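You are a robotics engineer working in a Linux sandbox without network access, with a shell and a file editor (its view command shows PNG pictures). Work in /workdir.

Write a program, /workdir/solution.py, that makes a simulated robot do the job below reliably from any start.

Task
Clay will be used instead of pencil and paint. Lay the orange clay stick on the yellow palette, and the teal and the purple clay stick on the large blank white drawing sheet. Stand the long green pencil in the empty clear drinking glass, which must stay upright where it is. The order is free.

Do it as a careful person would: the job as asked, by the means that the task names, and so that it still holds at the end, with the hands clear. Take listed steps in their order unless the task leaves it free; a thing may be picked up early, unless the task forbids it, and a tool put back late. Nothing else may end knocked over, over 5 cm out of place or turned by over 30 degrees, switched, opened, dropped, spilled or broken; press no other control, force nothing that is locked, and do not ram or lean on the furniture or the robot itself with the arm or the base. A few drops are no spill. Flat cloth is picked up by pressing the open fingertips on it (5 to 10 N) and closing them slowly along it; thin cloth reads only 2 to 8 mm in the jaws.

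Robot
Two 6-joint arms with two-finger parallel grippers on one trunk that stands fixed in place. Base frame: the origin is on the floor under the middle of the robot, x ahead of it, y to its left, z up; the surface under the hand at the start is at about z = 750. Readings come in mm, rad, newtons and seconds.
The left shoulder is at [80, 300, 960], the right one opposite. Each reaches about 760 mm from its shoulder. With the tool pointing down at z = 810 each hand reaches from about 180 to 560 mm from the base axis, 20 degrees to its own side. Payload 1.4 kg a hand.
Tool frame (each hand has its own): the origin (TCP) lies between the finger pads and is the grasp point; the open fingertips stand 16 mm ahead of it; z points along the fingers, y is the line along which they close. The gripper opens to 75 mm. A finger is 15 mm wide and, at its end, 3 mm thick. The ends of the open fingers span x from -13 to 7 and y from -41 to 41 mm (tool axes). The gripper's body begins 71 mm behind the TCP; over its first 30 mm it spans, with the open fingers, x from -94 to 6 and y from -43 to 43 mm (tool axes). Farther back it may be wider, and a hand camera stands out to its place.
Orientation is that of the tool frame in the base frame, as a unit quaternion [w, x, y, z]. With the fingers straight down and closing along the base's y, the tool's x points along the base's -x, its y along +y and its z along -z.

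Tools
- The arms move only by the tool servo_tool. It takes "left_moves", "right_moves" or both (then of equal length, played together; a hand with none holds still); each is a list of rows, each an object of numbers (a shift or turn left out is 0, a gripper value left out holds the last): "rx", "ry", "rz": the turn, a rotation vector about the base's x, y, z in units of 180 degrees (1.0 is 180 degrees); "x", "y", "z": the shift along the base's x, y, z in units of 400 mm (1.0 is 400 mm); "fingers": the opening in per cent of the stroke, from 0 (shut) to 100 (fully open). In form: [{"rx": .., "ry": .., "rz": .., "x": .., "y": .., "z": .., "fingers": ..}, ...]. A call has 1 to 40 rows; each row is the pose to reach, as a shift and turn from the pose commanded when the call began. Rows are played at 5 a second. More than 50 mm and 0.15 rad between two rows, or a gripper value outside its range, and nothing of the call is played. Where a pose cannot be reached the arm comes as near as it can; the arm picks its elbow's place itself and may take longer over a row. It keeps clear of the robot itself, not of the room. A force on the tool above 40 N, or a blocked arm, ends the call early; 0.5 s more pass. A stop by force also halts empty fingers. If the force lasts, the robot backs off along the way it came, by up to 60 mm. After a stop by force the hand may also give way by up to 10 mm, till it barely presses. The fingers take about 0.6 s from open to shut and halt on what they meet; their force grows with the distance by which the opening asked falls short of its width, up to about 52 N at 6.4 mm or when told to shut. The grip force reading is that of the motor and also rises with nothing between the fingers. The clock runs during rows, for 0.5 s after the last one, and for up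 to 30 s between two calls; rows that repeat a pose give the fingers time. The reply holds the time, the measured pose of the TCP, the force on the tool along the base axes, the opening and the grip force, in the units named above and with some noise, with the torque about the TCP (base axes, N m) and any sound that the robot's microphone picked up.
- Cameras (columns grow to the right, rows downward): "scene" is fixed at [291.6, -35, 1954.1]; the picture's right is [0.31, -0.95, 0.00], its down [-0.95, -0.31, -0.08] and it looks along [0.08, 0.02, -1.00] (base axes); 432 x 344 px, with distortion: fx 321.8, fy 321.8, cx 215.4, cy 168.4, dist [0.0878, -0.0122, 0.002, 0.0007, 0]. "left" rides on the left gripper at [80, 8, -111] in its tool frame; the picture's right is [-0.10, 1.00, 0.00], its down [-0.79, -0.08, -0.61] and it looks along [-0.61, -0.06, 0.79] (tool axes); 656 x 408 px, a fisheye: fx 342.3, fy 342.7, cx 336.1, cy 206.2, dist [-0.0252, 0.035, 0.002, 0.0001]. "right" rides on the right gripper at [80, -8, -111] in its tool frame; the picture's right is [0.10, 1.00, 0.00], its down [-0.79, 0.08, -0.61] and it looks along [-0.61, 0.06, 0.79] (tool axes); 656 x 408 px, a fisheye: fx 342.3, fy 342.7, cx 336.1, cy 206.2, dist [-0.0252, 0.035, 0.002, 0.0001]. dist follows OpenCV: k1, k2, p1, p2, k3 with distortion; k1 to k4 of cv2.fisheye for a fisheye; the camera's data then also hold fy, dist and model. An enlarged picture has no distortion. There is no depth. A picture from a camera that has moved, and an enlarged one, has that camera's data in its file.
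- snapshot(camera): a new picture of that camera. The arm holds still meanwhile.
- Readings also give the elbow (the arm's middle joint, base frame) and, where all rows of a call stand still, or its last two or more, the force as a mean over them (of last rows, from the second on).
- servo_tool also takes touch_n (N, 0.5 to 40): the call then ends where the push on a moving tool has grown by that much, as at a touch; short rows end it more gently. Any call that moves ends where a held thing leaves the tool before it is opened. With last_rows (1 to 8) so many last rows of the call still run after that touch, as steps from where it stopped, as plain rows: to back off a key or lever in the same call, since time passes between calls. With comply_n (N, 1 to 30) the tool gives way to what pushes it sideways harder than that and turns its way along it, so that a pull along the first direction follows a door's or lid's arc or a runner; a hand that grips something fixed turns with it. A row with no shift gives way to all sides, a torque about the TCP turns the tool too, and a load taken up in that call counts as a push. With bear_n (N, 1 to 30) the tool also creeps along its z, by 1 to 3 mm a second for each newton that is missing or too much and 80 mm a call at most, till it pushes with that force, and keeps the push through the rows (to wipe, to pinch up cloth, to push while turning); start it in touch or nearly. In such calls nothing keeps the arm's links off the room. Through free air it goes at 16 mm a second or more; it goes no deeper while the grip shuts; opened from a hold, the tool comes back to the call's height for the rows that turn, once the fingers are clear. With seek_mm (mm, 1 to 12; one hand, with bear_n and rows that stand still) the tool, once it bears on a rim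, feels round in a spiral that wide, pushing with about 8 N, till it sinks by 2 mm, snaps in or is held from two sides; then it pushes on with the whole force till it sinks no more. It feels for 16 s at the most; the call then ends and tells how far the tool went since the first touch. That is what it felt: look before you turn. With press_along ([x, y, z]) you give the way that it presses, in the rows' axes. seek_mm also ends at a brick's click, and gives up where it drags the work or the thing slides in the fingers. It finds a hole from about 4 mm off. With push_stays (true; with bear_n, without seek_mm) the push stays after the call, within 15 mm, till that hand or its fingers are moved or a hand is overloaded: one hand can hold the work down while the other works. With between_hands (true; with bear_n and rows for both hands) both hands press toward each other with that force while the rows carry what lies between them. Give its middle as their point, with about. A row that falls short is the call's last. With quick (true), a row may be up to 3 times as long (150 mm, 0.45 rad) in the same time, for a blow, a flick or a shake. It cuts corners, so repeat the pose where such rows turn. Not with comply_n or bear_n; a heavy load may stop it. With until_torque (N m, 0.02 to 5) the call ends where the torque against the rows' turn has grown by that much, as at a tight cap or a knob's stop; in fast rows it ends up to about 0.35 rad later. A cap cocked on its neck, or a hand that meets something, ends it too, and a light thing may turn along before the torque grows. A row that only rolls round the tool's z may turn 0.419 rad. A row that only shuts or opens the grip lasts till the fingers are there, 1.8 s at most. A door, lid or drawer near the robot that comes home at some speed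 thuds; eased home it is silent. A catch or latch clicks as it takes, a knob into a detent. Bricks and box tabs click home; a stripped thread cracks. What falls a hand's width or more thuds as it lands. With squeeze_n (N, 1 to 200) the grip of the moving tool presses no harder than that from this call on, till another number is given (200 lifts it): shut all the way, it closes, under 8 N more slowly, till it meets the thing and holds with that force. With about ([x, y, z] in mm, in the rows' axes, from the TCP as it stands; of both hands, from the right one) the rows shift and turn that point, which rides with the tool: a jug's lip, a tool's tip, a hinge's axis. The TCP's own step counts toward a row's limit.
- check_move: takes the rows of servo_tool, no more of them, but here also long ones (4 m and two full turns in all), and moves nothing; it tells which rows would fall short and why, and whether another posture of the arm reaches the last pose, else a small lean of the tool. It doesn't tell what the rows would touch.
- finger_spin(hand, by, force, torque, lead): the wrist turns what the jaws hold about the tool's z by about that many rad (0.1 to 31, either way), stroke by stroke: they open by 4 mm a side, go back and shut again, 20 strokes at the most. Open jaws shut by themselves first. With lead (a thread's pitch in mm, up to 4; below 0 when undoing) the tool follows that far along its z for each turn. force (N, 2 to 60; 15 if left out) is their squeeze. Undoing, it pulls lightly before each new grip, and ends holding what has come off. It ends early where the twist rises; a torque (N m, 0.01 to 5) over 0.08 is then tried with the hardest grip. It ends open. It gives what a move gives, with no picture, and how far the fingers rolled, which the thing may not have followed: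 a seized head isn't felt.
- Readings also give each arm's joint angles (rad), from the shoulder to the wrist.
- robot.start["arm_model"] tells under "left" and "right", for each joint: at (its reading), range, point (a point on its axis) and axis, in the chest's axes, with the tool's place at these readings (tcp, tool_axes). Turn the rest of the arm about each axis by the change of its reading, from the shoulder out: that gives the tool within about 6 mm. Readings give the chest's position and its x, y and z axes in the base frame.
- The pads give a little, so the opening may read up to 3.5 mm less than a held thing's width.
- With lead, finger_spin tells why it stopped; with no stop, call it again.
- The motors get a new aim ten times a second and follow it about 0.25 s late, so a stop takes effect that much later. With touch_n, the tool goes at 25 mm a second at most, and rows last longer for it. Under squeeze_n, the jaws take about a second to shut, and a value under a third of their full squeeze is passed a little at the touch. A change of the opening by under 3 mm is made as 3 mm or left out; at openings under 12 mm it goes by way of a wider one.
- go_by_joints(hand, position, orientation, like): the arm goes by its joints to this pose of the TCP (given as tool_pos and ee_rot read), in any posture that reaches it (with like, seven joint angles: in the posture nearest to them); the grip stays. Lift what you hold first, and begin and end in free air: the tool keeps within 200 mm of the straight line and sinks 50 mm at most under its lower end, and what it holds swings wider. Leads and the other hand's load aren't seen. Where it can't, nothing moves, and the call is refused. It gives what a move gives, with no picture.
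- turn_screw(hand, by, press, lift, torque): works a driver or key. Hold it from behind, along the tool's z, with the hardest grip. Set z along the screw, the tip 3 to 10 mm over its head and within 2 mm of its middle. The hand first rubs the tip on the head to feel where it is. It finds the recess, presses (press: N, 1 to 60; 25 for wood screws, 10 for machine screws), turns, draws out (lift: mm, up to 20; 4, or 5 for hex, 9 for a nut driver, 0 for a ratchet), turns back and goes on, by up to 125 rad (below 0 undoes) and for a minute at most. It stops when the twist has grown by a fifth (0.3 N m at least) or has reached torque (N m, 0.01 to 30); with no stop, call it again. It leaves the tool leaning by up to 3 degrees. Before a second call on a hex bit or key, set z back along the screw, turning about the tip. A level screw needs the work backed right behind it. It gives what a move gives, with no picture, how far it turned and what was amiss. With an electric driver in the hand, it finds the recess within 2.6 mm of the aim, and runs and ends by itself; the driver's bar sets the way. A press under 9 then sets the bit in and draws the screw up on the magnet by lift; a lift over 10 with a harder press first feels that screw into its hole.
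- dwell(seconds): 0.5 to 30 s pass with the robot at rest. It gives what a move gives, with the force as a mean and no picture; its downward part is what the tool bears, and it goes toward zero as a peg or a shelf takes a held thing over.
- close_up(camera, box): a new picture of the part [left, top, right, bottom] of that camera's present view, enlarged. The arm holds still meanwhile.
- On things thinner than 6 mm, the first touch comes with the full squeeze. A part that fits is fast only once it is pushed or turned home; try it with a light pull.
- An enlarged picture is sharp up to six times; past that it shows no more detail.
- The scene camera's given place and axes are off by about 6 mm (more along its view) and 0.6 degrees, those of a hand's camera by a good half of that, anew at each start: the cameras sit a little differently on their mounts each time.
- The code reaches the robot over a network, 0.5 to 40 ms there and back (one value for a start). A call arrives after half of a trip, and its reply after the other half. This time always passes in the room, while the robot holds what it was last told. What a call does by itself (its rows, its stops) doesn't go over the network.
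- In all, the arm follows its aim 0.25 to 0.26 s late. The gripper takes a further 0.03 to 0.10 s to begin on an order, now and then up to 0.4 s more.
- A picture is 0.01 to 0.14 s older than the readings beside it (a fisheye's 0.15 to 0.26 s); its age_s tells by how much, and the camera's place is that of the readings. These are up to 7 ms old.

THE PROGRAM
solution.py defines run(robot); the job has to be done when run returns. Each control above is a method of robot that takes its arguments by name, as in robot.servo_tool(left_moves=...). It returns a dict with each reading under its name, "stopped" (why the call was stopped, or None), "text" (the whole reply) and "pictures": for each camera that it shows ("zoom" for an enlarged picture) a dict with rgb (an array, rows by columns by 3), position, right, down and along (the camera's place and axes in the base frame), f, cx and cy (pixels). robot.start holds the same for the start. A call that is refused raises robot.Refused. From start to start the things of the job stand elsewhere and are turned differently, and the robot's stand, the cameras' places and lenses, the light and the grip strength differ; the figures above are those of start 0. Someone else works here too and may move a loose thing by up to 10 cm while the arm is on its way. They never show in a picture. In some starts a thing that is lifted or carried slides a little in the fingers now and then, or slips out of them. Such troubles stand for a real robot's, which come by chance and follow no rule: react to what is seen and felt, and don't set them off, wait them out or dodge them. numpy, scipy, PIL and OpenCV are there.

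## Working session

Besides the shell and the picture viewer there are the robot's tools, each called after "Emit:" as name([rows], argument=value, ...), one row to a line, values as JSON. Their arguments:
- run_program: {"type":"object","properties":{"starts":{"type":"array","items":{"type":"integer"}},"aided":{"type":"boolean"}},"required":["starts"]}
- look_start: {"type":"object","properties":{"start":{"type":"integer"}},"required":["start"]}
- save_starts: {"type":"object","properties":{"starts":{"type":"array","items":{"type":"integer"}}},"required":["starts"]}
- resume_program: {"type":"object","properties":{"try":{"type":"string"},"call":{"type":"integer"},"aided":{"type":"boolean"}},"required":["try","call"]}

Start 0 reads:
t: 0.0
left_tool_pos: [398.0, 297.3, 885.5]
left_ee_rot: [0.003, 0.004, 1.0, -0.003]
left_wrist_force: [-0.5, 0.6, 0.5]
left_torque: [0.0, -0.01, 0.02]
left_finger_gap: 75.1
left_gripper_force: 0.0
left_joint angles: [0.005, 0.466, 0.0, 1.627, 1.044, 1.564, -0.003]
left_elbow: [197.9, 298.9, 1196.2]
right_tool_pos: [397.6, -299.8, 884.1]
right_ee_rot: [0.001, -0.005, 1.0, -0.004]
right_wrist_force: [0.5, 0.6, 0.0]
right_torque: [-0.02, -0.03, -0.02]
right_finger_gap: 75.1
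right_gripper_force: 0.0
right_joint angles: [0.005, 0.468, 0.0, 1.628, 1.044, 1.578, -0.005]
right_elbow: [199.2, -299.1, 1196.2]
chest position: [-0.1, 0.0, 960.1]
chest axes: [[1.0, 0.0, 0.0], [0.0, 1.0, 0.0], [0.0, 0.0, 1.0]]
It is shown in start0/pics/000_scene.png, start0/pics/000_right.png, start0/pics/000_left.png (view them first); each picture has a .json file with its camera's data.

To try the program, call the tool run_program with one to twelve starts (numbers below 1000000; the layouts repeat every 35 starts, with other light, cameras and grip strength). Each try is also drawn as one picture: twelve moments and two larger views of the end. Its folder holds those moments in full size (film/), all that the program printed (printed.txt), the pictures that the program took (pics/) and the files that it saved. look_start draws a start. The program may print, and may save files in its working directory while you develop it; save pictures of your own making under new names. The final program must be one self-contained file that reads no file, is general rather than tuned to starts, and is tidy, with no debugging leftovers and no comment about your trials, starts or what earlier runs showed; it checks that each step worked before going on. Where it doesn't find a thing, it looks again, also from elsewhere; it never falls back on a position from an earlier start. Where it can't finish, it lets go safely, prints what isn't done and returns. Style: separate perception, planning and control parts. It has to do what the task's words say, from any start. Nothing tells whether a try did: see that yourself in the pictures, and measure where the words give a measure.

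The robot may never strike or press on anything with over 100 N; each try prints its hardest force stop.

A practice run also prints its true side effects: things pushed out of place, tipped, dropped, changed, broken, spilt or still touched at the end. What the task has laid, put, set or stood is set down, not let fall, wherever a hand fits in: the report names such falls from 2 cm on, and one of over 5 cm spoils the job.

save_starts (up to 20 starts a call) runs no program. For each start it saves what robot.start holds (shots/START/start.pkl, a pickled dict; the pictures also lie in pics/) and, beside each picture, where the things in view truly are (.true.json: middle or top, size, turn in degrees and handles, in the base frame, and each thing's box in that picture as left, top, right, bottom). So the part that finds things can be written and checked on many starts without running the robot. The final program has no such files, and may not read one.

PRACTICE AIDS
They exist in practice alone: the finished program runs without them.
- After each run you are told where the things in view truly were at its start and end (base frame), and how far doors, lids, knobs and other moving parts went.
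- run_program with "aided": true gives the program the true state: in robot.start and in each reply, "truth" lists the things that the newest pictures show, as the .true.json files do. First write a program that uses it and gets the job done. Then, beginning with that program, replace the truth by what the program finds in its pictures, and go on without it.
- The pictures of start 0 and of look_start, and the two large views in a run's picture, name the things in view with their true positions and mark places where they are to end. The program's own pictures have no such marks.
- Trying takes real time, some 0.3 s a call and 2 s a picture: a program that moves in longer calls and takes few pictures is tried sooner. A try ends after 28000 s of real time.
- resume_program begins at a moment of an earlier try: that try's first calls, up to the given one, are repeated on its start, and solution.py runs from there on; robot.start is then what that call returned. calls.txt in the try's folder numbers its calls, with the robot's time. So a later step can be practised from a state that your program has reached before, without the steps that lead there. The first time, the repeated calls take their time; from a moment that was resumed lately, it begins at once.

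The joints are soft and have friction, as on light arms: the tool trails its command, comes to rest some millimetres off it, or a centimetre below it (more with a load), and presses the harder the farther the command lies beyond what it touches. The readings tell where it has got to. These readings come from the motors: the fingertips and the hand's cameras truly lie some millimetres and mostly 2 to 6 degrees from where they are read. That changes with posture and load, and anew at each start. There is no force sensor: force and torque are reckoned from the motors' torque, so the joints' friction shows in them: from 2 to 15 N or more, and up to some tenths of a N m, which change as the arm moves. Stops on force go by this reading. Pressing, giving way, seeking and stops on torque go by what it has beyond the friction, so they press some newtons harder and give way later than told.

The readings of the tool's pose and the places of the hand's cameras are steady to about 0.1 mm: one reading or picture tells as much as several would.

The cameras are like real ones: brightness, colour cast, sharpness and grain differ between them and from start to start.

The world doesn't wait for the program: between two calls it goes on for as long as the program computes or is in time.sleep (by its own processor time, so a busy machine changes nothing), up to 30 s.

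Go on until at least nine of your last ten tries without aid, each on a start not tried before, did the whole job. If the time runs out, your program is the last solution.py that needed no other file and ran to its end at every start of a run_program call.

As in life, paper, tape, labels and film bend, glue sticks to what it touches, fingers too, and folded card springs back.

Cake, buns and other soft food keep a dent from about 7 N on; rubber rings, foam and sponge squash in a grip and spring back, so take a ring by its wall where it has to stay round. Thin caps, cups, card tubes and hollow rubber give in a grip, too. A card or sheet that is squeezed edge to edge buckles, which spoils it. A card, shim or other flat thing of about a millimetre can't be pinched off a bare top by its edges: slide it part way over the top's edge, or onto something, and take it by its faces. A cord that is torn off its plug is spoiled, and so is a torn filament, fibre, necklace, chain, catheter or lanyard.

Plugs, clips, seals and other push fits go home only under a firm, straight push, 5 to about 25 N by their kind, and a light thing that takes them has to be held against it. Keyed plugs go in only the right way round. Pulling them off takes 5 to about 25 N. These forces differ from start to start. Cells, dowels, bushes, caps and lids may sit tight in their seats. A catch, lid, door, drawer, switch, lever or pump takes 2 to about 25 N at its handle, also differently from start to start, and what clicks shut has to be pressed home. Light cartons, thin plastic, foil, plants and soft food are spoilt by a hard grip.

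```bash
cd /workdir; ls -laR . | head -60; for f in start0/pics/*.json; do echo $f; cat $f; echo; done; nproc; free -g; python3 -c "import cv2, numpy, scipy; print(cv2.__version__, numpy.__version__, scipy.__version__)"
```

```text
.:
total 16
drwxr-xr-x  4 agent agent 4096 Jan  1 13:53 .
drwxr-xr-x 22 root  root  4096 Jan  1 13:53 ..
drwxr-xr-x  2 agent agent 4096 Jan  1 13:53 pics
drwxr-xr-x  3 agent agent 4096 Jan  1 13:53 start0

./pics:
total 8
drwxr-xr-x 2 agent agent 4096 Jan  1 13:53 .
drwxr-xr-x 4 agent agent 4096 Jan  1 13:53 ..

./start0:
total 12
drwxr-xr-x 3 agent agent 4096 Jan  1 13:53 .
drwxr-xr-x 4 agent agent 4096 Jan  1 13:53 ..
drwxr-xr-x 2 agent agent 4096 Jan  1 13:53 pics

./start0/pics:
total 944
drwxr-xr-x 2 agent agent   4096 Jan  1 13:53 .
drwxr-xr-x 3 agent agent   4096 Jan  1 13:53 ..
-rw-r--r-- 1 agent agent    270 Jan  1  1970 000_left.json
-rw-r--r-- 1 agent agent 361171 Jan  1  1970 000_left.png
-rw-r--r-- 1 agent agent    268 Jan  1  1970 000_right.json
-rw-r--r-- 1 agent agent 335917 Jan  1  1970 000_right.png
-rw-r--r-- 1 agent agent    272 Jan  1  1970 000_scene.json
-rw-r--r-- 1 agent agent 238559 Jan  1  1970 000_scene.png
start0/pics/000_left.json
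{"position": [318.7, 306.8, 995.6], "right": [0.1059, 0.9944, -0.0063], "down": [0.7839, -0.0797, 0.6156], "along": [0.6117, -0.0701, -0.788], "f": 342.3, "cx": 336.1, "cy": 206.2, "fy": 342.7, "dist": [-0.0252, 0.035, 0.002, 0.0001], "model": "fisheye", "age_s": 0.236}
start0/pics/000_right.json
{"position": [317.2, -308.0, 994.7], "right": [-0.1072, 0.9942, -0.007], "down": [0.7857, 0.089, 0.6123], "along": [0.6093, 0.0602, -0.7907], "f": 342.3, "cx": 336.1, "cy": 206.2, "fy": 342.7, "dist": [-0.0252, 0.035, 0.002, 0.0001], "model": "fisheye", "age_s": 0.18}
start0/pics/000_scene.json
{"position": [291.6, -35.0, 1954.1], "right": [0.308, -0.9514, 0.0], "down": [-0.9484, -0.3071, -0.0794], "along": [0.0756, 0.0245, -0.9968], "f": 321.8, "cx": 215.4, "cy": 168.4, "fy": 321.8, "dist": [0.0878, -0.0122, 0.002, 0.0007, 0], "model": "radial", "age_s": 0.031}
2
               total        used        free      shared  buff/cache   available
Mem:               3           0           3           0           0           3
Swap:              0           0           0
4.12.0 2.3.5 1.16.1
```

View /workdir/start0/pics/000_scene.png

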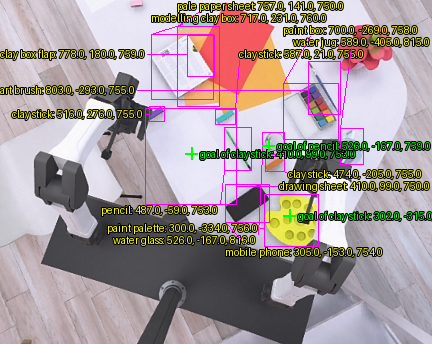

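View /workdir/start0/pics/000_right.png

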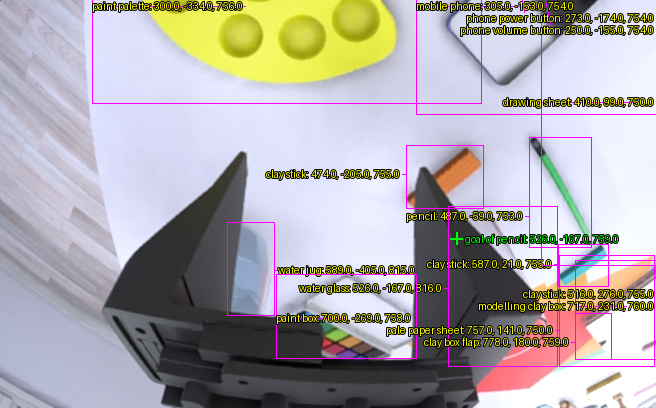

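View /workdir/start0/pics/000_left.png

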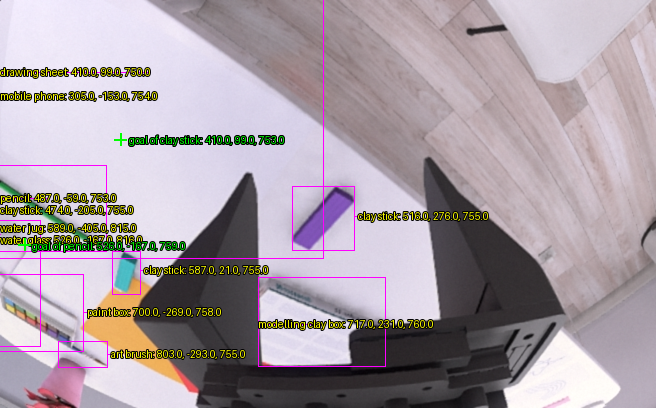

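Emit:
save_starts(starts=[0,1,2,3,4,5,6,7,8,9,10,11,12,13,14,15,16,17,18,19])

```text
shots/0: start.pkl, pics/000_scene.true.json, pics/000_right.true.json, pics/000_left.true.json
shots/1: start.pkl, pics/000_scene.true.json, pics/000_right.true.json, pics/000_left.true.json
shots/2: start.pkl, pics/000_scene.true.json, pics/000_right.true.json, pics/000_left.true.json
shots/3: start.pkl, pics/000_scene.true.json, pics/000_right.true.json, pics/000_left.true.json
shots/4: start.pkl, pics/000_scene.true.json, pics/000_right.true.json, pics/000_left.true.json
shots/5: start.pkl, pics/000_scene.true.json, pics/000_right.true.json, pics/000_left.true.json
shots/6: start.pkl, pics/000_scene.true.json, pics/000_right.true.json, pics/000_left.true.json
shots/7: start.pkl, pics/000_scene.true.json, pics/000_right.true.json, pics/000_left.true.json
shots/8: start.pkl, pics/000_scene.true.json, pics/000_right.true.json, pics/000_left.true.json
shots/9: start.pkl, pics/000_scene.true.json, pics/000_right.true.json, pics/000_left.true.json
shots/10: start.pkl, pics/000_scene.true.json, pics/000_right.true.json, pics/000_left.true.json
shots/11: start.pkl, pics/000_scene.true.json, pics/000_right.true.json, pics/000_left.true.json
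shots/12: start.pkl, pics/000_scene.true.json, pics/000_right.true.json, pics/000_left.true.json
shots/13: start.pkl, pics/000_scene.true.json, pics/000_right.true.json, pics/000_left.true.json
shots/14: start.pkl, pics/000_scene.true.json, pics/000_right.true.json, pics/000_left.true.json
shots/15: start.pkl, pics/000_scene.true.json, pics/000_right.true.json, pics/000_left.true.json
shots/16: start.pkl, pics/000_scene.true.json, pics/000_right.true.json, pics/000_left.true.json
shots/17: start.pkl, pics/000_scene.true.json, pics/000_right.true.json, pics/000_left.true.json
shots/18: start.pkl, pics/000_scene.true.json, pics/000_right.true.json, pics/000_left.true.json
shots/19: start.pkl, pics/000_scene.true.json, pics/000_right.true.json, pics/000_left.true.json
```

```bash
cd /workdir; ls shots/0 shots/0/pics; cat shots/0/pics/000_scene.true.json; echo; python3 -c "
import pickle
d=pickle.load(open('shots/0/start.pkl','rb'))
for k,v in d.items():
    if k=='pictures':
        for c,p in v.items():
            print(c,{a:(b if a!='rgb' else b.shape) for a,b in p.items()})
    else: print(k,repr(v))
"
```

```text
shots/0:
pics
start.pkl

shots/0/pics:
000_left.json
000_left.png
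000_left.true.json
000_right.json
000_right.png
000_right.true.json
000_scene.json
000_scene.png
000_scene.true.json
{"time_s": 0.0, "things": [{"name": "clay stick", "centre": [474.0, -205.0, 755.0], "corners": [[453.0, -175.0, 755.0], [441.0, -190.0, 755.0], [494.0, -235.0, 755.0], [507.0, -220.0, 755.0]], "top_z": 759.0, "box": [265, 156, 284, 171]}, {"name": "paint palette", "centre": [300.0, -334.0, 756.0], "size": [178.0, 214.0, 12.0], "yaw": 17.0, "tilt": 0, "foot_top_z": [750.0, 762.0], "box": [264, 194, 318, 246]}, {"name": "clay stick", "centre": [587.0, 21.0, 755.0], "corners": [[566.0, 51.0, 755.0], [554.0, 36.0, 755.0], [608.0, -8.0, 755.0], [620.0, 7.0, 755.0]], "top_z": 760.0, "box": [215, 109, 235, 124]}, {"name": "drawing sheet", "centre": [410.0, 99.0, 750.0], "corners": [[423.0, 281.0, 750.0], [234.0, 52.0, 750.0], [396.0, -82.0, 750.0], [585.0, 147.0, 750.0]], "top_z": 750.0, "own_corners": [[585.0, 147.0, 750.0], [423.0, 281.0, 750.0], [234.0, 52.0, 750.0], [396.0, -82.0, 750.0]], "lies_open": 1.0, "box": [145, 108, 236, 204]}, {"name": "clay stick", "centre": [516.0, 276.0, 755.0], "corners": [[496.0, 305.0, 755.0], [483.0, 290.0, 755.0], [537.0, 246.0, 755.0], [549.0, 261.0, 755.0]], "top_z": 759.0, "box": [149, 106, 164, 121]}, {"name": "pencil", "centre": [487.0, -59.0, 753.0], "size": [187.0, 8.0, 7.0], "yaw": 49.0, "tilt": 0, "foot_top_z": [750.0, 757.0], "box": [224, 127, 251, 170]}, {"name": "water glass", "centre": [526.0, -167.0, 816.0], "size": [62.0, 60.0, 132.0], "yaw": 55.0, "tilt": 0, "foot_top_z": [750.0, 882.0], "box": [262, 132, 284, 154]}, {"name": "mobile phone", "centre": [305.0, -153.0, 754.0], "size": [153.0, 71.0, 8.0], "yaw": 142.0, "tilt": 0, "foot_top_z": [750.0, 758.0], "box": [225, 184, 269, 222]}, {"name": "phone power button",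 "centre": [273.0, -174.0, 754.0], "moves": "slides", "axis": [0.62, 0.79, 0.0], "now": -0.0, "shut_open": [0.0, 1.0]}, {"name": "water jug", "centre": [589.0, -405.0, 815.0], "size": [139.0, 90.0, 130.0], "yaw": 175.0, "tilt": 0, "foot_top_z": [750.0, 880.0], "box": [340, 128, 363, 164]}, {"name": "phone volume button", "centre": [250.0, -155.0, 754.0], "moves": "slides", "axis": [0.62, 0.79, 0.0], "now": -0.0, "shut_open": [0.0, 1.0]}, {"name": "paint box", "centre": [700.0, -269.0, 758.0], "size": [165.0, 134.0, 16.0], "yaw": 47.0, "tilt": 0, "foot_top_z": [750.0, 766.0], "box": [283, 83, 338, 139]}, {"name": "modelling clay box", "centre": [717.0, 231.0, 760.0], "size": [159.0, 183.0, 18.0], "yaw": 140.0, "tilt": 0, "foot_top_z": [750.0, 769.0], "box": [151, 34, 213, 99]}, {"name": "pale paper sheet", "centre": [757.0, 141.0, 750.0], "corners": [[579.0, 176.0, 750.0], [664.0, -16.0, 750.0], [935.0, 105.0, 750.0], [850.0, 297.0, 750.0]], "top_z": 751.0, "own_corners": [[935.0, 105.0, 750.0], [850.0, 297.0, 750.0], [579.0, 176.0, 750.0], [664.0, -16.0, 750.0]], "lies_open": 1.0, "box": [177, 26, 219, 106]}, {"name": "clay box flap", "centre": [778.0, 180.0, 759.0], "handles": [[779.0, 179.0, 757.0]], "moves": "turns", "axis": [-0.64, -0.77, 0.0], "pivot": [778.0, 180.0, 769.0], "now": 0.0, "shut_open": [0.0, 170.0], "box": [187, 35, 214, 76]}, {"name": "art brush", "centre": [803.0, -293.0, 755.0], "size": [225.0, 9.0, 10.0], "yaw": 47.0, "tilt": 0, "foot_top_z": [750.0, 760.0], "box": [308, 61, 340, 114]}]}
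stopped None
text 't: 0.0\nleft_tool_pos: [398.0, 297.3, 885.5]\nleft_ee_rot: [0.003, 0.004, 1.0, -0.003]\nleft_wrist_force: [-0.5, 0.6, 0.5]\nleft_torque: [0.0, -0.01, 0.02]\nleft_finger_gap: 75.1\nleft_gripper_force: 0.0\nleft_joint angles: [0.005, 0.466, 0.0, 1.627, 1.044, 1.564, -0.003]\nleft_elbow: [197.9, 298.9, 1196.2]\nright_tool_pos: [397.6, -299.8, 884.1]\nright_ee_rot: [0.001, -0.005, 1.0, -0.004]\nright_wrist_force: [0.5, 0.6, 0.0]\nright_torque: [-0.02, -0.03, -0.02]\nright_finger_gap: 75.1\nright_gripper_force: 0.0\nright_joint angles: [0.005, 0.468, 0.0, 1.628, 1.044, 1.578, -0.005]\nright_elbow: [199.2, -299.1, 1196.2]\nchest position: [-0.1, 0.0, 960.1]\nchest axes: [[1.0, 0.0, 0.0], [0.0, 1.0, 0.0], [0.0, 0.0, 1.0]]'
t 0.0
left_tool_pos [398.0, 297.3, 885.5]
left_ee_rot [0.003, 0.004, 1.0, -0.003]
left_wrist_force [-0.5, 0.6, 0.5]
left_torque [0.0, -0.01, 0.02]
left_finger_gap 75.1
left_gripper_force 0.0
left_joint angles [0.005, 0.466, 0.0, 1.627, 1.044, 1.564, -0.003]
left_elbow [197.9, 298.9, 1196.2]
right_tool_pos [397.6, -299.8, 884.1]
right_ee_rot [0.001, -0.005, 1.0, -0.004]
right_wrist_force [0.5, 0.6, 0.0]
right_torque [-0.02, -0.03, -0.02]
right_finger_gap 75.1
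right_gripper_force 0.0
right_joint angles [0.005, 0.468, 0.0, 1.628, 1.044, 1.578, -0.005]
right_elbow [199.2, -299.1, 1196.2]
chest position [-0.1, 0.0, 960.1]
chest axes [[1.0, 0.0, 0.0], [0.0, 1.0, 0.0], [0.0, 0.0, 1.0]]
scene {'position': array([ 291.6,  -35. , 1954.1]), 'right': array([ 0.308 , -0.9514,  0.    ]), 'down': array([-0.9484, -0.3071, -0.0794]), 'along': array([ 0.0756,  0.0245, -0.9968]), 'f': 321.8, 'cx': 215.4, 'cy': 168.4, 'fy': 321.8, 'dist': array([ 0.0878, -0.0122,  0.002 ,  0.0007,  0.    ]), 'model': 'radial', 'age_s': 0.031, 'rgb': (344, 432, 3)}
right {'position': array([ 317.2, -308. ,  994.7]), 'right': array([-0.1072,  0.9942, -0.007 ]), 'down': array([0.7857, 0.089 , 0.6123]), 'along': array([ 0.6093,  0.0602, -0.7907]), 'f': 342.3, 'cx': 336.1, 'cy': 206.2, 'fy': 342.7, 'dist': array([-0.0252,  0.035 ,  0.002 ,  0.0001]), 'model': 'fisheye', 'age_s': 0.18, 'rgb': (408, 656, 3)}
left {'position': array([318.7, 306.8, 995.6]), 'right': array([ 0.1059,  0.9944, -0.0063]), 'down': array([ 0.7839, -0.0797,  0.6156]), 'along': array([ 0.6117, -0.0701, -0.788 ]), 'f': 342.3, 'cx': 336.1, 'cy': 206.2, 'fy': 342.7, 'dist': array([-0.0252,  0.035 ,  0.002 ,  0.0001]), 'model': 'fisheye', 'age_s': 0.236, 'rgb': (408, 656, 3)}
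arm_model {'left': {'at': [0.00489, 0.4653, 0.0, 1.62734, 1.04353, 1.56434, -0.00349], 'range': [[-2.58309, 3.01942], [-1.53589, 2.05949], [0.0, 0.0], [0.03491, 3.05433], [-1.53589, 1.53589], [0.03491, 3.10669], [-2.05949, 2.05949]], 'point': [[60.0, 300.0, -40.9], [80.0, 299.9, 0.0], [80.0, 299.9, 0.0], [198.5, 299.3, 235.9], [440.8, 298.1, 165.8], [480.7, 297.9, 92.0], [441.3, 297.9, 56.5]], 'axis': [[0.0, 0.0, -1.0], [0.0049, 1.0, 0.0], [0.0, 0.0, 0.0], [0.0049, 1.0, 0.0], [0.0049, 1.0, 0.0], [1.0, -0.0049, 0.0054], [-0.0054, 0.0065, 1.0]], 'slides': [False, False, False, False, False, False, False], 'tcp': [398.0, 297.4, -74.7], 'tool_axes': [[-1.0, 0.0084, -0.0054], [0.0085, 0.9999, -0.0064], [0.0054, -0.0065, -1.0]]}, 'right': {'at': [0.00454, 0.4681, 0.0, 1.62787, 1.04318, 1.5776, -0.00524], 'range': [[-2.58309, 3.01942], [-1.53589, 2.05949], [0.0, 0.0], [0.03491, 3.05433], [-1.53589, 1.53589], [0.03491, 3.10669], [-2.05949, 2.05949]], 'point': [[60.0, -300.0, -40.9], [80.0, -299.9, 0.0], [80.0, -299.9, 0.0], [199.1, -299.3, 235.6], [441.2, -298.2, 164.6], [480.9, -298.1, 90.7], [441.4, -298.5, 55.3]], 'axis': [[0.0, 0.0, 1.0], [-0.0045, 1.0, 0.0], [0.0, 0.0, 0.0], [-0.0045, 1.0, 0.0], [-0.0045, 1.0, 0.0], [-1.0, -0.0045, -0.0023], [0.0024, -0.0068, -1.0]], 'slides': [False, False, False, False, False, False, False], 'tcp': [397.7, -299.8, -75.8], 'tool_axes': [[-1.0, -0.0098, -0.0023], [-0.0098, 0.9999, -0.0068], [0.0024, -0.0068, -1.0]]}}
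```

Emit:
save_starts(starts=[20,21,22,23,24,25,26,27,28,29,30,31,32,33,34])

```text
shots/20: start.pkl, pics/000_scene.true.json, pics/000_right.true.json, pics/000_left.true.json
shots/21: start.pkl, pics/000_scene.true.json, pics/000_right.true.json, pics/000_left.true.json
shots/22: start.pkl, pics/000_scene.true.json, pics/000_right.true.json, pics/000_left.true.json
shots/23: start.pkl, pics/000_scene.true.json, pics/000_right.true.json, pics/000_left.true.json
shots/24: start.pkl, pics/000_scene.true.json, pics/000_right.true.json, pics/000_left.true.json
shots/25: start.pkl, pics/000_scene.true.json, pics/000_right.true.json, pics/000_left.true.json
shots/26: start.pkl, pics/000_scene.true.json, pics/000_right.true.json, pics/000_left.true.json
shots/27: start.pkl, pics/000_scene.true.json, pics/000_right.true.json, pics/000_left.true.json
shots/28: start.pkl, pics/000_scene.true.json, pics/000_right.true.json, pics/000_left.true.json
shots/29: start.pkl, pics/000_scene.true.json, pics/000_right.true.json, pics/000_left.true.json
shots/30: start.pkl, pics/000_scene.true.json, pics/000_right.true.json, pics/000_left.true.json
shots/31: start.pkl, pics/000_scene.true.json, pics/000_right.true.json, pics/000_left.true.json
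shots/32: start.pkl, pics/000_scene.true.json, pics/000_right.true.json, pics/000_left.true.json
shots/33: start.pkl, pics/000_scene.true.json, pics/000_right.true.json, pics/000_left.true.json
shots/34: start.pkl, pics/000_scene.true.json, pics/000_right.true.json, pics/000_left.true.json
```

```bash
cd /workdir; mkdir -p dev viz; cat > dev/mont.py <<'E'
import pickle, numpy as np, cv2
for g in range(0,35,6):
    ims=[]
    for s in range(g,min(g+6,35)):
        d=pickle.load(open(f'shots/{s}/start.pkl','rb'))
        im=cv2.resize(d['pictures']['scene']['rgb'][:,:,::-1],None,fx=1.5,fy=1.5,interpolation=cv2.INTER_CUBIC).copy()
        cv2.putText(im,str(s),(5,25),0,0.9,(0,0,255),2)
        ims.append(im)
    while len(ims)<6: ims.append(np.zeros_like(ims[0]))
    cv2.imwrite(f'viz/m{g}.png',np.vstack([np.hstack(ims[:3]),np.hstack(ims[3:])]))
E
python3 dev/mont.py
cat > dev/list.py <<'E'
import json,pickle,numpy as np
for s in range(35):
    t=json.load(open(f'shots/{s}/pics/000_scene.true.json'))['things']
    d=pickle.load(open(f'shots/{s}/start.pkl','rb'))
    out=[]
    for a in t:
        n=a['name']
        if n in('clay stick','drawing sheet'):
            c=np.array(a['corners']); e1=c[1]-c[0]; e2=c[2]-c[1]
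            if np.linalg.norm(e1)<np.linalg.norm(e2): e1,e2=e2,e1
            out.append(f"{n[:4]}({a['centre'][0]:.0f},{a['centre'][1]:.0f} {np.linalg.norm(e1):.0f}x{np.linalg.norm(e2):.0f} z{a['top_z']:.0f} y{np.degrees(np.arctan2(e1[1],e1[0]))%180:.0f})")
        elif n in ('pencil','water glass','paint palette'):
            out.append(f"{n[-7:]}({a['centre'][0]:.0f},{a['centre'][1]:.0f} {a.get('size')} y{a.get('yaw')})")
    print(s,np.round(d['pictures']['scene']['position']),d['left_tool_pos'],' '.join(out))
E
python3 dev/list.py
```

```text
0 [ 292.  -35. 1954.] [398.0, 297.3, 885.5] clay(474,-205 70x19 z759 y140) palette(300,-334 [178.0, 214.0, 12.0] y17.0) clay(587,21 70x19 z760 y141) draw(410,99 297x210 z750 y50) clay(516,276 70x20 z759 y141) pencil(487,-59 [187.0, 8.0, 7.0] y49.0) r glass(526,-167 [62.0, 60.0, 132.0] y55.0)
1 [ 461.  435. 2259.] [397.1, 300.4, 885.1] clay(530,190 69x20 z759 y5) palette(472,-65 [178.0, 214.0, 12.0] y22.0) clay(450,430 69x19 z760 y6) draw(269,360 297x210 z750 y95) clay(220,560 69x19 z759 y6) pencil(375,179 [187.0, 8.0, 7.0] y3.0) r glass(509,247 [62.0, 60.0, 132.0] y-10.0)
2 [ 121.  -68. 1861.] [397.9, 299.5, 886.0] clay(474,-205 70x19 z759 y140) palette(372,-320 [178.0, 214.0, 12.0] y45.0) clay(587,21 70x19 z760 y141) draw(410,99 297x210 z750 y50) clay(516,276 70x20 z759 y141) pencil(545,-66 [187.0, 8.0, 7.0] y126.0) r glass(518,-159 [62.0, 60.0, 132.0] y116.0)
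3 [ 484.  187. 1900.] [396.2, 300.9, 884.7] clay(474,-205 70x19 z759 y140) palette(310,-369 [178.0, 214.0, 12.0] y-130.0) clay(587,21 70x19 z760 y141) draw(410,99 297x210 z750 y50) clay(516,276 70x20 z759 y141) pencil(460,-35 [187.0, 8.0, 7.0] y40.0) r glass(629,-127 [62.0, 60.0, 132.0] y35.0)
4 [  30.   38. 1846.] [397.7, 302.7, 885.1] clay(474,-205 70x19 z759 y140) palette(364,-324 [178.0, 214.0, 12.0] y147.0) clay(587,21 70x19 z760 y141) draw(410,99 297x210 z750 y50) clay(516,276 70x20 z759 y141) pencil(493,-45 [187.0, 8.0, 7.0] y38.0) r glass(563,-137 [62.0, 60.0, 132.0] y-166.0)
5 [ 414.  197. 2283.] [398.0, 301.5, 885.6] clay(474,-205 70x19 z759 y140) palette(273,-347 [178.0, 214.0, 12.0] y-113.0) clay(587,21 70x19 z760 y141) draw(410,99 297x210 z750 y50) clay(516,276 70x20 z759 y141) pencil(528,-87 [187.0, 8.0, 7.0] y51.0) r glass(561,-202 [62.0, 60.0, 132.0] y160.0)
6 [ 506. -129. 1927.] [396.8, 300.4, 885.6] clay(474,-205 70x19 z759 y140) palette(294,-322 [178.0, 214.0, 12.0] y116.0) clay(587,21 70x19 z760 y141) draw(410,99 297x210 z750 y50) clay(516,276 70x20 z759 y141) pencil(515,-83 [187.0, 8.0, 7.0] y-130.0) r glass(550,-161 [62.0, 60.0, 132.0] y1.0)
7 [  83.   12. 1921.] [397.0, 302.8, 885.7] clay(474,-205 70x19 z759 y140) palette(275,-358 [178.0, 214.0, 12.0] y77.0) clay(587,21 70x19 z760 y141) draw(410,99 297x210 z750 y50) clay(516,276 70x20 z759 y141) pencil(494,-53 [187.0, 8.0, 7.0] y-123.0) r glass(614,-122 [62.0, 60.0, 132.0] y15.0)
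8 [ 289.  146. 1927.] [399.6, 297.0, 884.6] clay(439,-241 69x19 z759 y140) palette(290,-366 [178.0, 214.0, 12.0] y28.0) clay(552,-14 70x20 z760 y141) draw(374,64 297x210 z750 y50) clay(481,240 69x19 z759 y140) pencil(414,-81 [187.0, 8.0, 7.0] y44.0) r glass(516,-206 [62.0, 60.0, 132.0] y79.0)
9 [ 250.  -37. 1918.] [397.4, 301.2, 885.2] clay(509,-170 69x20 z759 y140) palette(370,-309 [178.0, 214.0, 12.0] y-119.0) clay(622,57 70x19 z760 y141) draw(445,135 297x209 z750 y50) clay(552,311 69x19 z759 y140) pencil(494,-59 [187.0, 8.0, 7.0] y-145.0) r glass(604,-85 [62.0, 60.0, 132.0] y78.0)
10 [ 807.  -50. 1862.] [397.5, 301.3, 884.7] clay(509,-170 69x20 z759 y140) palette(337,-311 [178.0, 214.0, 12.0] y30.0) clay(622,57 70x19 z760 y141) draw(445,135 297x209 z750 y50) clay(552,311 69x19 z759 y140) pencil(532,-21 [187.0, 8.0, 7.0] y61.0) r glass(595,-160 [62.0, 60.0, 132.0] y-164.0)
11 [ 506. -251. 2285.] [395.7, 297.9, 888.4] clay(474,-205 70x19 z759 y140) palette(300,-372 [178.0, 214.0, 12.0] y-121.0) clay(587,21 70x19 z760 y141) draw(410,99 297x210 z750 y50) clay(516,276 70x20 z759 y141) pencil(518,-57 [187.0, 8.0, 7.0] y-153.0) r glass(580,-134 [62.0, 60.0, 132.0] y134.0)
12 [ 160.  172. 1890.] [397.9, 299.9, 885.6] clay(439,-241 69x19 z759 y140) palette(330,-350 [178.0, 214.0, 12.0] y-57.0) clay(552,-14 70x20 z760 y141) draw(374,64 297x210 z750 y50) clay(481,240 69x19 z759 y140) pencil(431,-131 [187.0, 8.0, 7.0] y-140.0) r glass(547,-247 [62.0, 60.0, 132.0] y154.0)
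13 [ 342.  125. 1940.] [399.4, 298.4, 885.5] clay(509,-170 69x20 z759 y140) palette(344,-329 [178.0, 214.0, 12.0] y-34.0) clay(622,57 70x19 z760 y141) draw(445,135 297x209 z750 y50) clay(552,311 69x19 z759 y140) pencil(542,-57 [187.0, 8.0, 7.0] y-155.0) r glass(648,-94 [62.0, 60.0, 132.0] y-58.0)
14 [ 598. -524. 2207.] [397.3, 302.7, 884.9] clay(474,-205 70x19 z759 y140) palette(298,-343 [178.0, 214.0, 12.0] y-177.0) clay(587,21 70x19 z760 y141) draw(410,99 297x210 z750 y50) clay(516,276 70x20 z759 y141) pencil(470,-142 [187.0, 8.0, 7.0] y-46.0) r glass(591,-105 [62.0, 60.0, 132.0] y176.0)
15 [ 307. -292. 1899.] [397.5, 300.0, 885.3] clay(474,-205 70x19 z759 y140) palette(301,-334 [178.0, 214.0, 12.0] y-120.0) clay(587,21 70x19 z760 y141) draw(410,99 297x210 z750 y50) clay(516,276 70x20 z759 y141) pencil(476,-45 [187.0, 8.0, 7.0] y-140.0) r glass(600,-185 [62.0, 60.0, 132.0] y89.0)
16 [2.950e+02 1.000e+00 1.927e+03] [397.9, 303.0, 885.5] clay(474,-205 70x19 z759 y140) palette(306,-350 [178.0, 214.0, 12.0] y131.0) clay(587,21 70x19 z760 y141) draw(410,99 297x210 z750 y50) clay(516,276 70x20 z759 y141) pencil(465,-54 [187.0, 8.0, 7.0] y56.0) r glass(581,-93 [62.0, 60.0, 132.0] y-83.0)
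17 [ 239. -429. 2242.] [399.7, 299.3, 898.0] clay(509,-170 69x20 z759 y140) palette(308,-333 [178.0, 214.0, 12.0] y-62.0) clay(622,57 70x19 z760 y141) draw(445,135 297x209 z750 y50) clay(552,311 69x19 z759 y140) pencil(518,-47 [187.0, 8.0, 7.0] y-170.0) r glass(604,-140 [62.0, 60.0, 132.0] y7.0)
18 [ 532.   78. 1957.] [397.3, 299.8, 885.0] clay(474,-205 70x19 z759 y140) palette(304,-345 [178.0, 214.0, 12.0] y1.0) clay(587,21 70x19 z760 y141) draw(410,99 297x210 z750 y50) clay(516,276 70x20 z759 y141) pencil(518,-202 [187.0, 8.0, 7.0] y143.0) r glass(547,-128 [62.0, 60.0, 132.0] y26.0)
19 [ 291.  144. 1897.] [397.1, 302.6, 885.6] clay(474,-276 69x19 z759 y140) palette(278,-407 [178.0, 214.0, 12.0] y-135.0) clay(587,-50 70x19 z760 y141) draw(410,29 297x210 z750 y50) clay(516,205 70x20 z759 y140) pencil(452,-136 [187.0, 8.0, 7.0] y-134.0) r glass(584,-156 [62.0, 60.0, 132.0] y-42.0)
20 [ 669.   57. 1905.] [397.2, 301.4, 885.2] clay(509,-170 69x20 z759 y140) palette(325,-295 [178.0, 214.0, 12.0] y74.0) clay(622,57 70x19 z760 y141) draw(445,135 297x209 z750 y50) clay(552,311 69x19 z759 y140) pencil(534,-16 [187.0, 8.0, 7.0] y-163.0) r glass(624,-94 [62.0, 60.0, 132.0] y-34.0)
21 [ 500. -228. 1924.] [398.4, 299.8, 884.8] clay(509,-170 69x20 z759 y140) palette(322,-284 [178.0, 214.0, 12.0] y8.0) clay(622,57 70x19 z760 y141) draw(445,135 297x209 z750 y50) clay(552,311 69x19 z759 y140) pencil(400,-69 [187.0, 8.0, 7.0] y141.0) r glass(543,-117 [62.0, 60.0, 132.0] y-49.0)
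22 [ 806.  279. 2211.] [394.1, 300.1, 890.1] clay(480,240 69x20 z759 y5) palette(389,22 [178.0, 214.0, 12.0] y-76.0) clay(400,480 69x19 z760 y6) draw(219,410 297x210 z750 y95) clay(170,610 69x19 z759 y6) pencil(473,278 [187.0, 8.0, 7.0] y172.0) r glass(540,379 [62.0, 60.0, 132.0] y56.0)
23 [   6.  -16. 1898.] [397.3, 298.2, 884.8] clay(474,-205 70x19 z759 y140) palette(286,-343 [178.0, 214.0, 12.0] y-1.0) clay(587,21 70x19 z760 y141) draw(410,99 297x210 z750 y50) clay(516,276 70x20 z759 y141) pencil(488,-100 [187.0, 8.0, 7.0] y51.0) r glass(553,-130 [62.0, 60.0, 132.0] y21.0)
24 [ 560.  234. 2286.] [397.0, 300.6, 885.4] clay(480,240 69x20 z759 y5) palette(445,-2 [178.0, 214.0, 12.0] y17.0) clay(400,480 69x19 z760 y6) draw(219,410 297x210 z750 y95) clay(170,610 69x19 z759 y6) pencil(412,310 [187.0, 8.0, 7.0] y92.0) r glass(558,369 [62.0, 60.0, 132.0] y-27.0)
25 [ 394.   43. 1959.] [398.1, 299.8, 885.1] clay(509,-170 69x20 z759 y140) palette(276,-337 [178.0, 214.0, 12.0] y-55.0) clay(622,57 70x19 z760 y141) draw(445,135 297x209 z750 y50) clay(552,311 69x19 z759 y140) pencil(496,-5 [187.0, 8.0, 7.0] y41.0) r glass(588,-124 [62.0, 60.0, 132.0] y-25.0)
26 [ 316.   33. 1911.] [398.2, 298.4, 885.4] clay(509,-170 69x20 z759 y140) palette(272,-290 [178.0, 214.0, 12.0] y-44.0) clay(622,57 70x19 z760 y141) draw(445,135 297x209 z750 y50) clay(552,311 69x19 z759 y140) pencil(537,-53 [187.0, 8.0, 7.0] y-122.0) r glass(591,-137 [62.0, 60.0, 132.0] y34.0)
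27 [ 443. -339. 2276.] [398.0, 298.3, 885.5] clay(474,-205 70x19 z759 y140) palette(314,-339 [178.0, 214.0, 12.0] y-105.0) clay(587,21 70x19 z760 y141) draw(410,99 297x210 z750 y50) clay(516,276 70x20 z759 y141) pencil(500,-70 [187.0, 8.0, 7.0] y4.0) r glass(566,-213 [62.0, 60.0, 132.0] y-120.0)
28 [ 215.  -97. 1886.] [394.9, 298.7, 892.2] clay(509,-170 69x20 z759 y140) palette(415,-309 [178.0, 214.0, 12.0] y-43.0) clay(622,57 70x19 z760 y141) draw(445,135 297x209 z750 y50) clay(552,311 69x19 z759 y140) pencil(527,-42 [187.0, 8.0, 7.0] y-104.0) r glass(635,-120 [62.0, 60.0, 132.0] y-116.0)
29 [ 565.  250. 1846.] [393.3, 300.5, 889.3] clay(439,-241 69x19 z759 y140) palette(337,-355 [178.0, 214.0, 12.0] y45.0) clay(552,-14 70x20 z760 y141) draw(374,64 297x210 z750 y50) clay(481,240 69x19 z759 y140) pencil(408,-101 [187.0, 8.0, 7.0] y42.0) r glass(477,-153 [62.0, 60.0, 132.0] y163.0)
30 [  57.  135. 1842.] [393.9, 302.9, 891.2] clay(439,-241 69x19 z759 y140) palette(337,-355 [178.0, 214.0, 12.0] y45.0) clay(552,-14 70x20 z760 y141) draw(374,64 297x210 z750 y50) clay(481,240 69x19 z759 y140) pencil(408,-104 [187.0, 8.0, 7.0] y-136.0) r glass(527,-213 [62.0, 60.0, 132.0] y172.0)
31 [ 347.  125. 1941.] [399.4, 299.1, 885.7] clay(439,-241 69x19 z759 y140) palette(295,-391 [178.0, 214.0, 12.0] y114.0) clay(552,-14 70x20 z760 y141) draw(374,64 297x210 z750 y50) clay(481,240 69x19 z759 y140) pencil(446,-87 [187.0, 8.0, 7.0] y39.0) r glass(492,-161 [62.0, 60.0, 132.0] y32.0)
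32 [ 354. -294. 1937.] [397.7, 302.9, 885.3] clay(474,-205 70x19 z759 y140) palette(307,-361 [178.0, 214.0, 12.0] y164.0) clay(587,21 70x19 z760 y141) draw(410,99 297x210 z750 y50) clay(516,276 70x20 z759 y141) pencil(471,-139 [187.0, 8.0, 7.0] y150.0) r glass(576,-115 [62.0, 60.0, 132.0] y-44.0)
33 [ 275.  -26. 1908.] [397.4, 303.6, 885.8] clay(474,-205 70x19 z759 y140) palette(307,-310 [178.0, 214.0, 12.0] y-127.0) clay(587,21 70x19 z760 y141) draw(410,99 297x210 z750 y50) clay(516,276 70x20 z759 y141) pencil(494,-68 [187.0, 8.0, 7.0] y76.0) r glass(556,-196 [62.0, 60.0, 132.0] y-35.0)
34 [ -10.  210. 2271.] [399.7, 301.6, 887.3] clay(480,240 69x20 z759 y5) palette(428,-21 [178.0, 214.0, 12.0] y1.0) clay(400,480 69x19 z760 y6) draw(219,410 297x210 z750 y95) clay(170,610 69x19 z759 y6) pencil(488,273 [187.0, 8.0, 7.0] y0.0) r glass(455,406 [62.0, 60.0, 132.0] y97.0)
```

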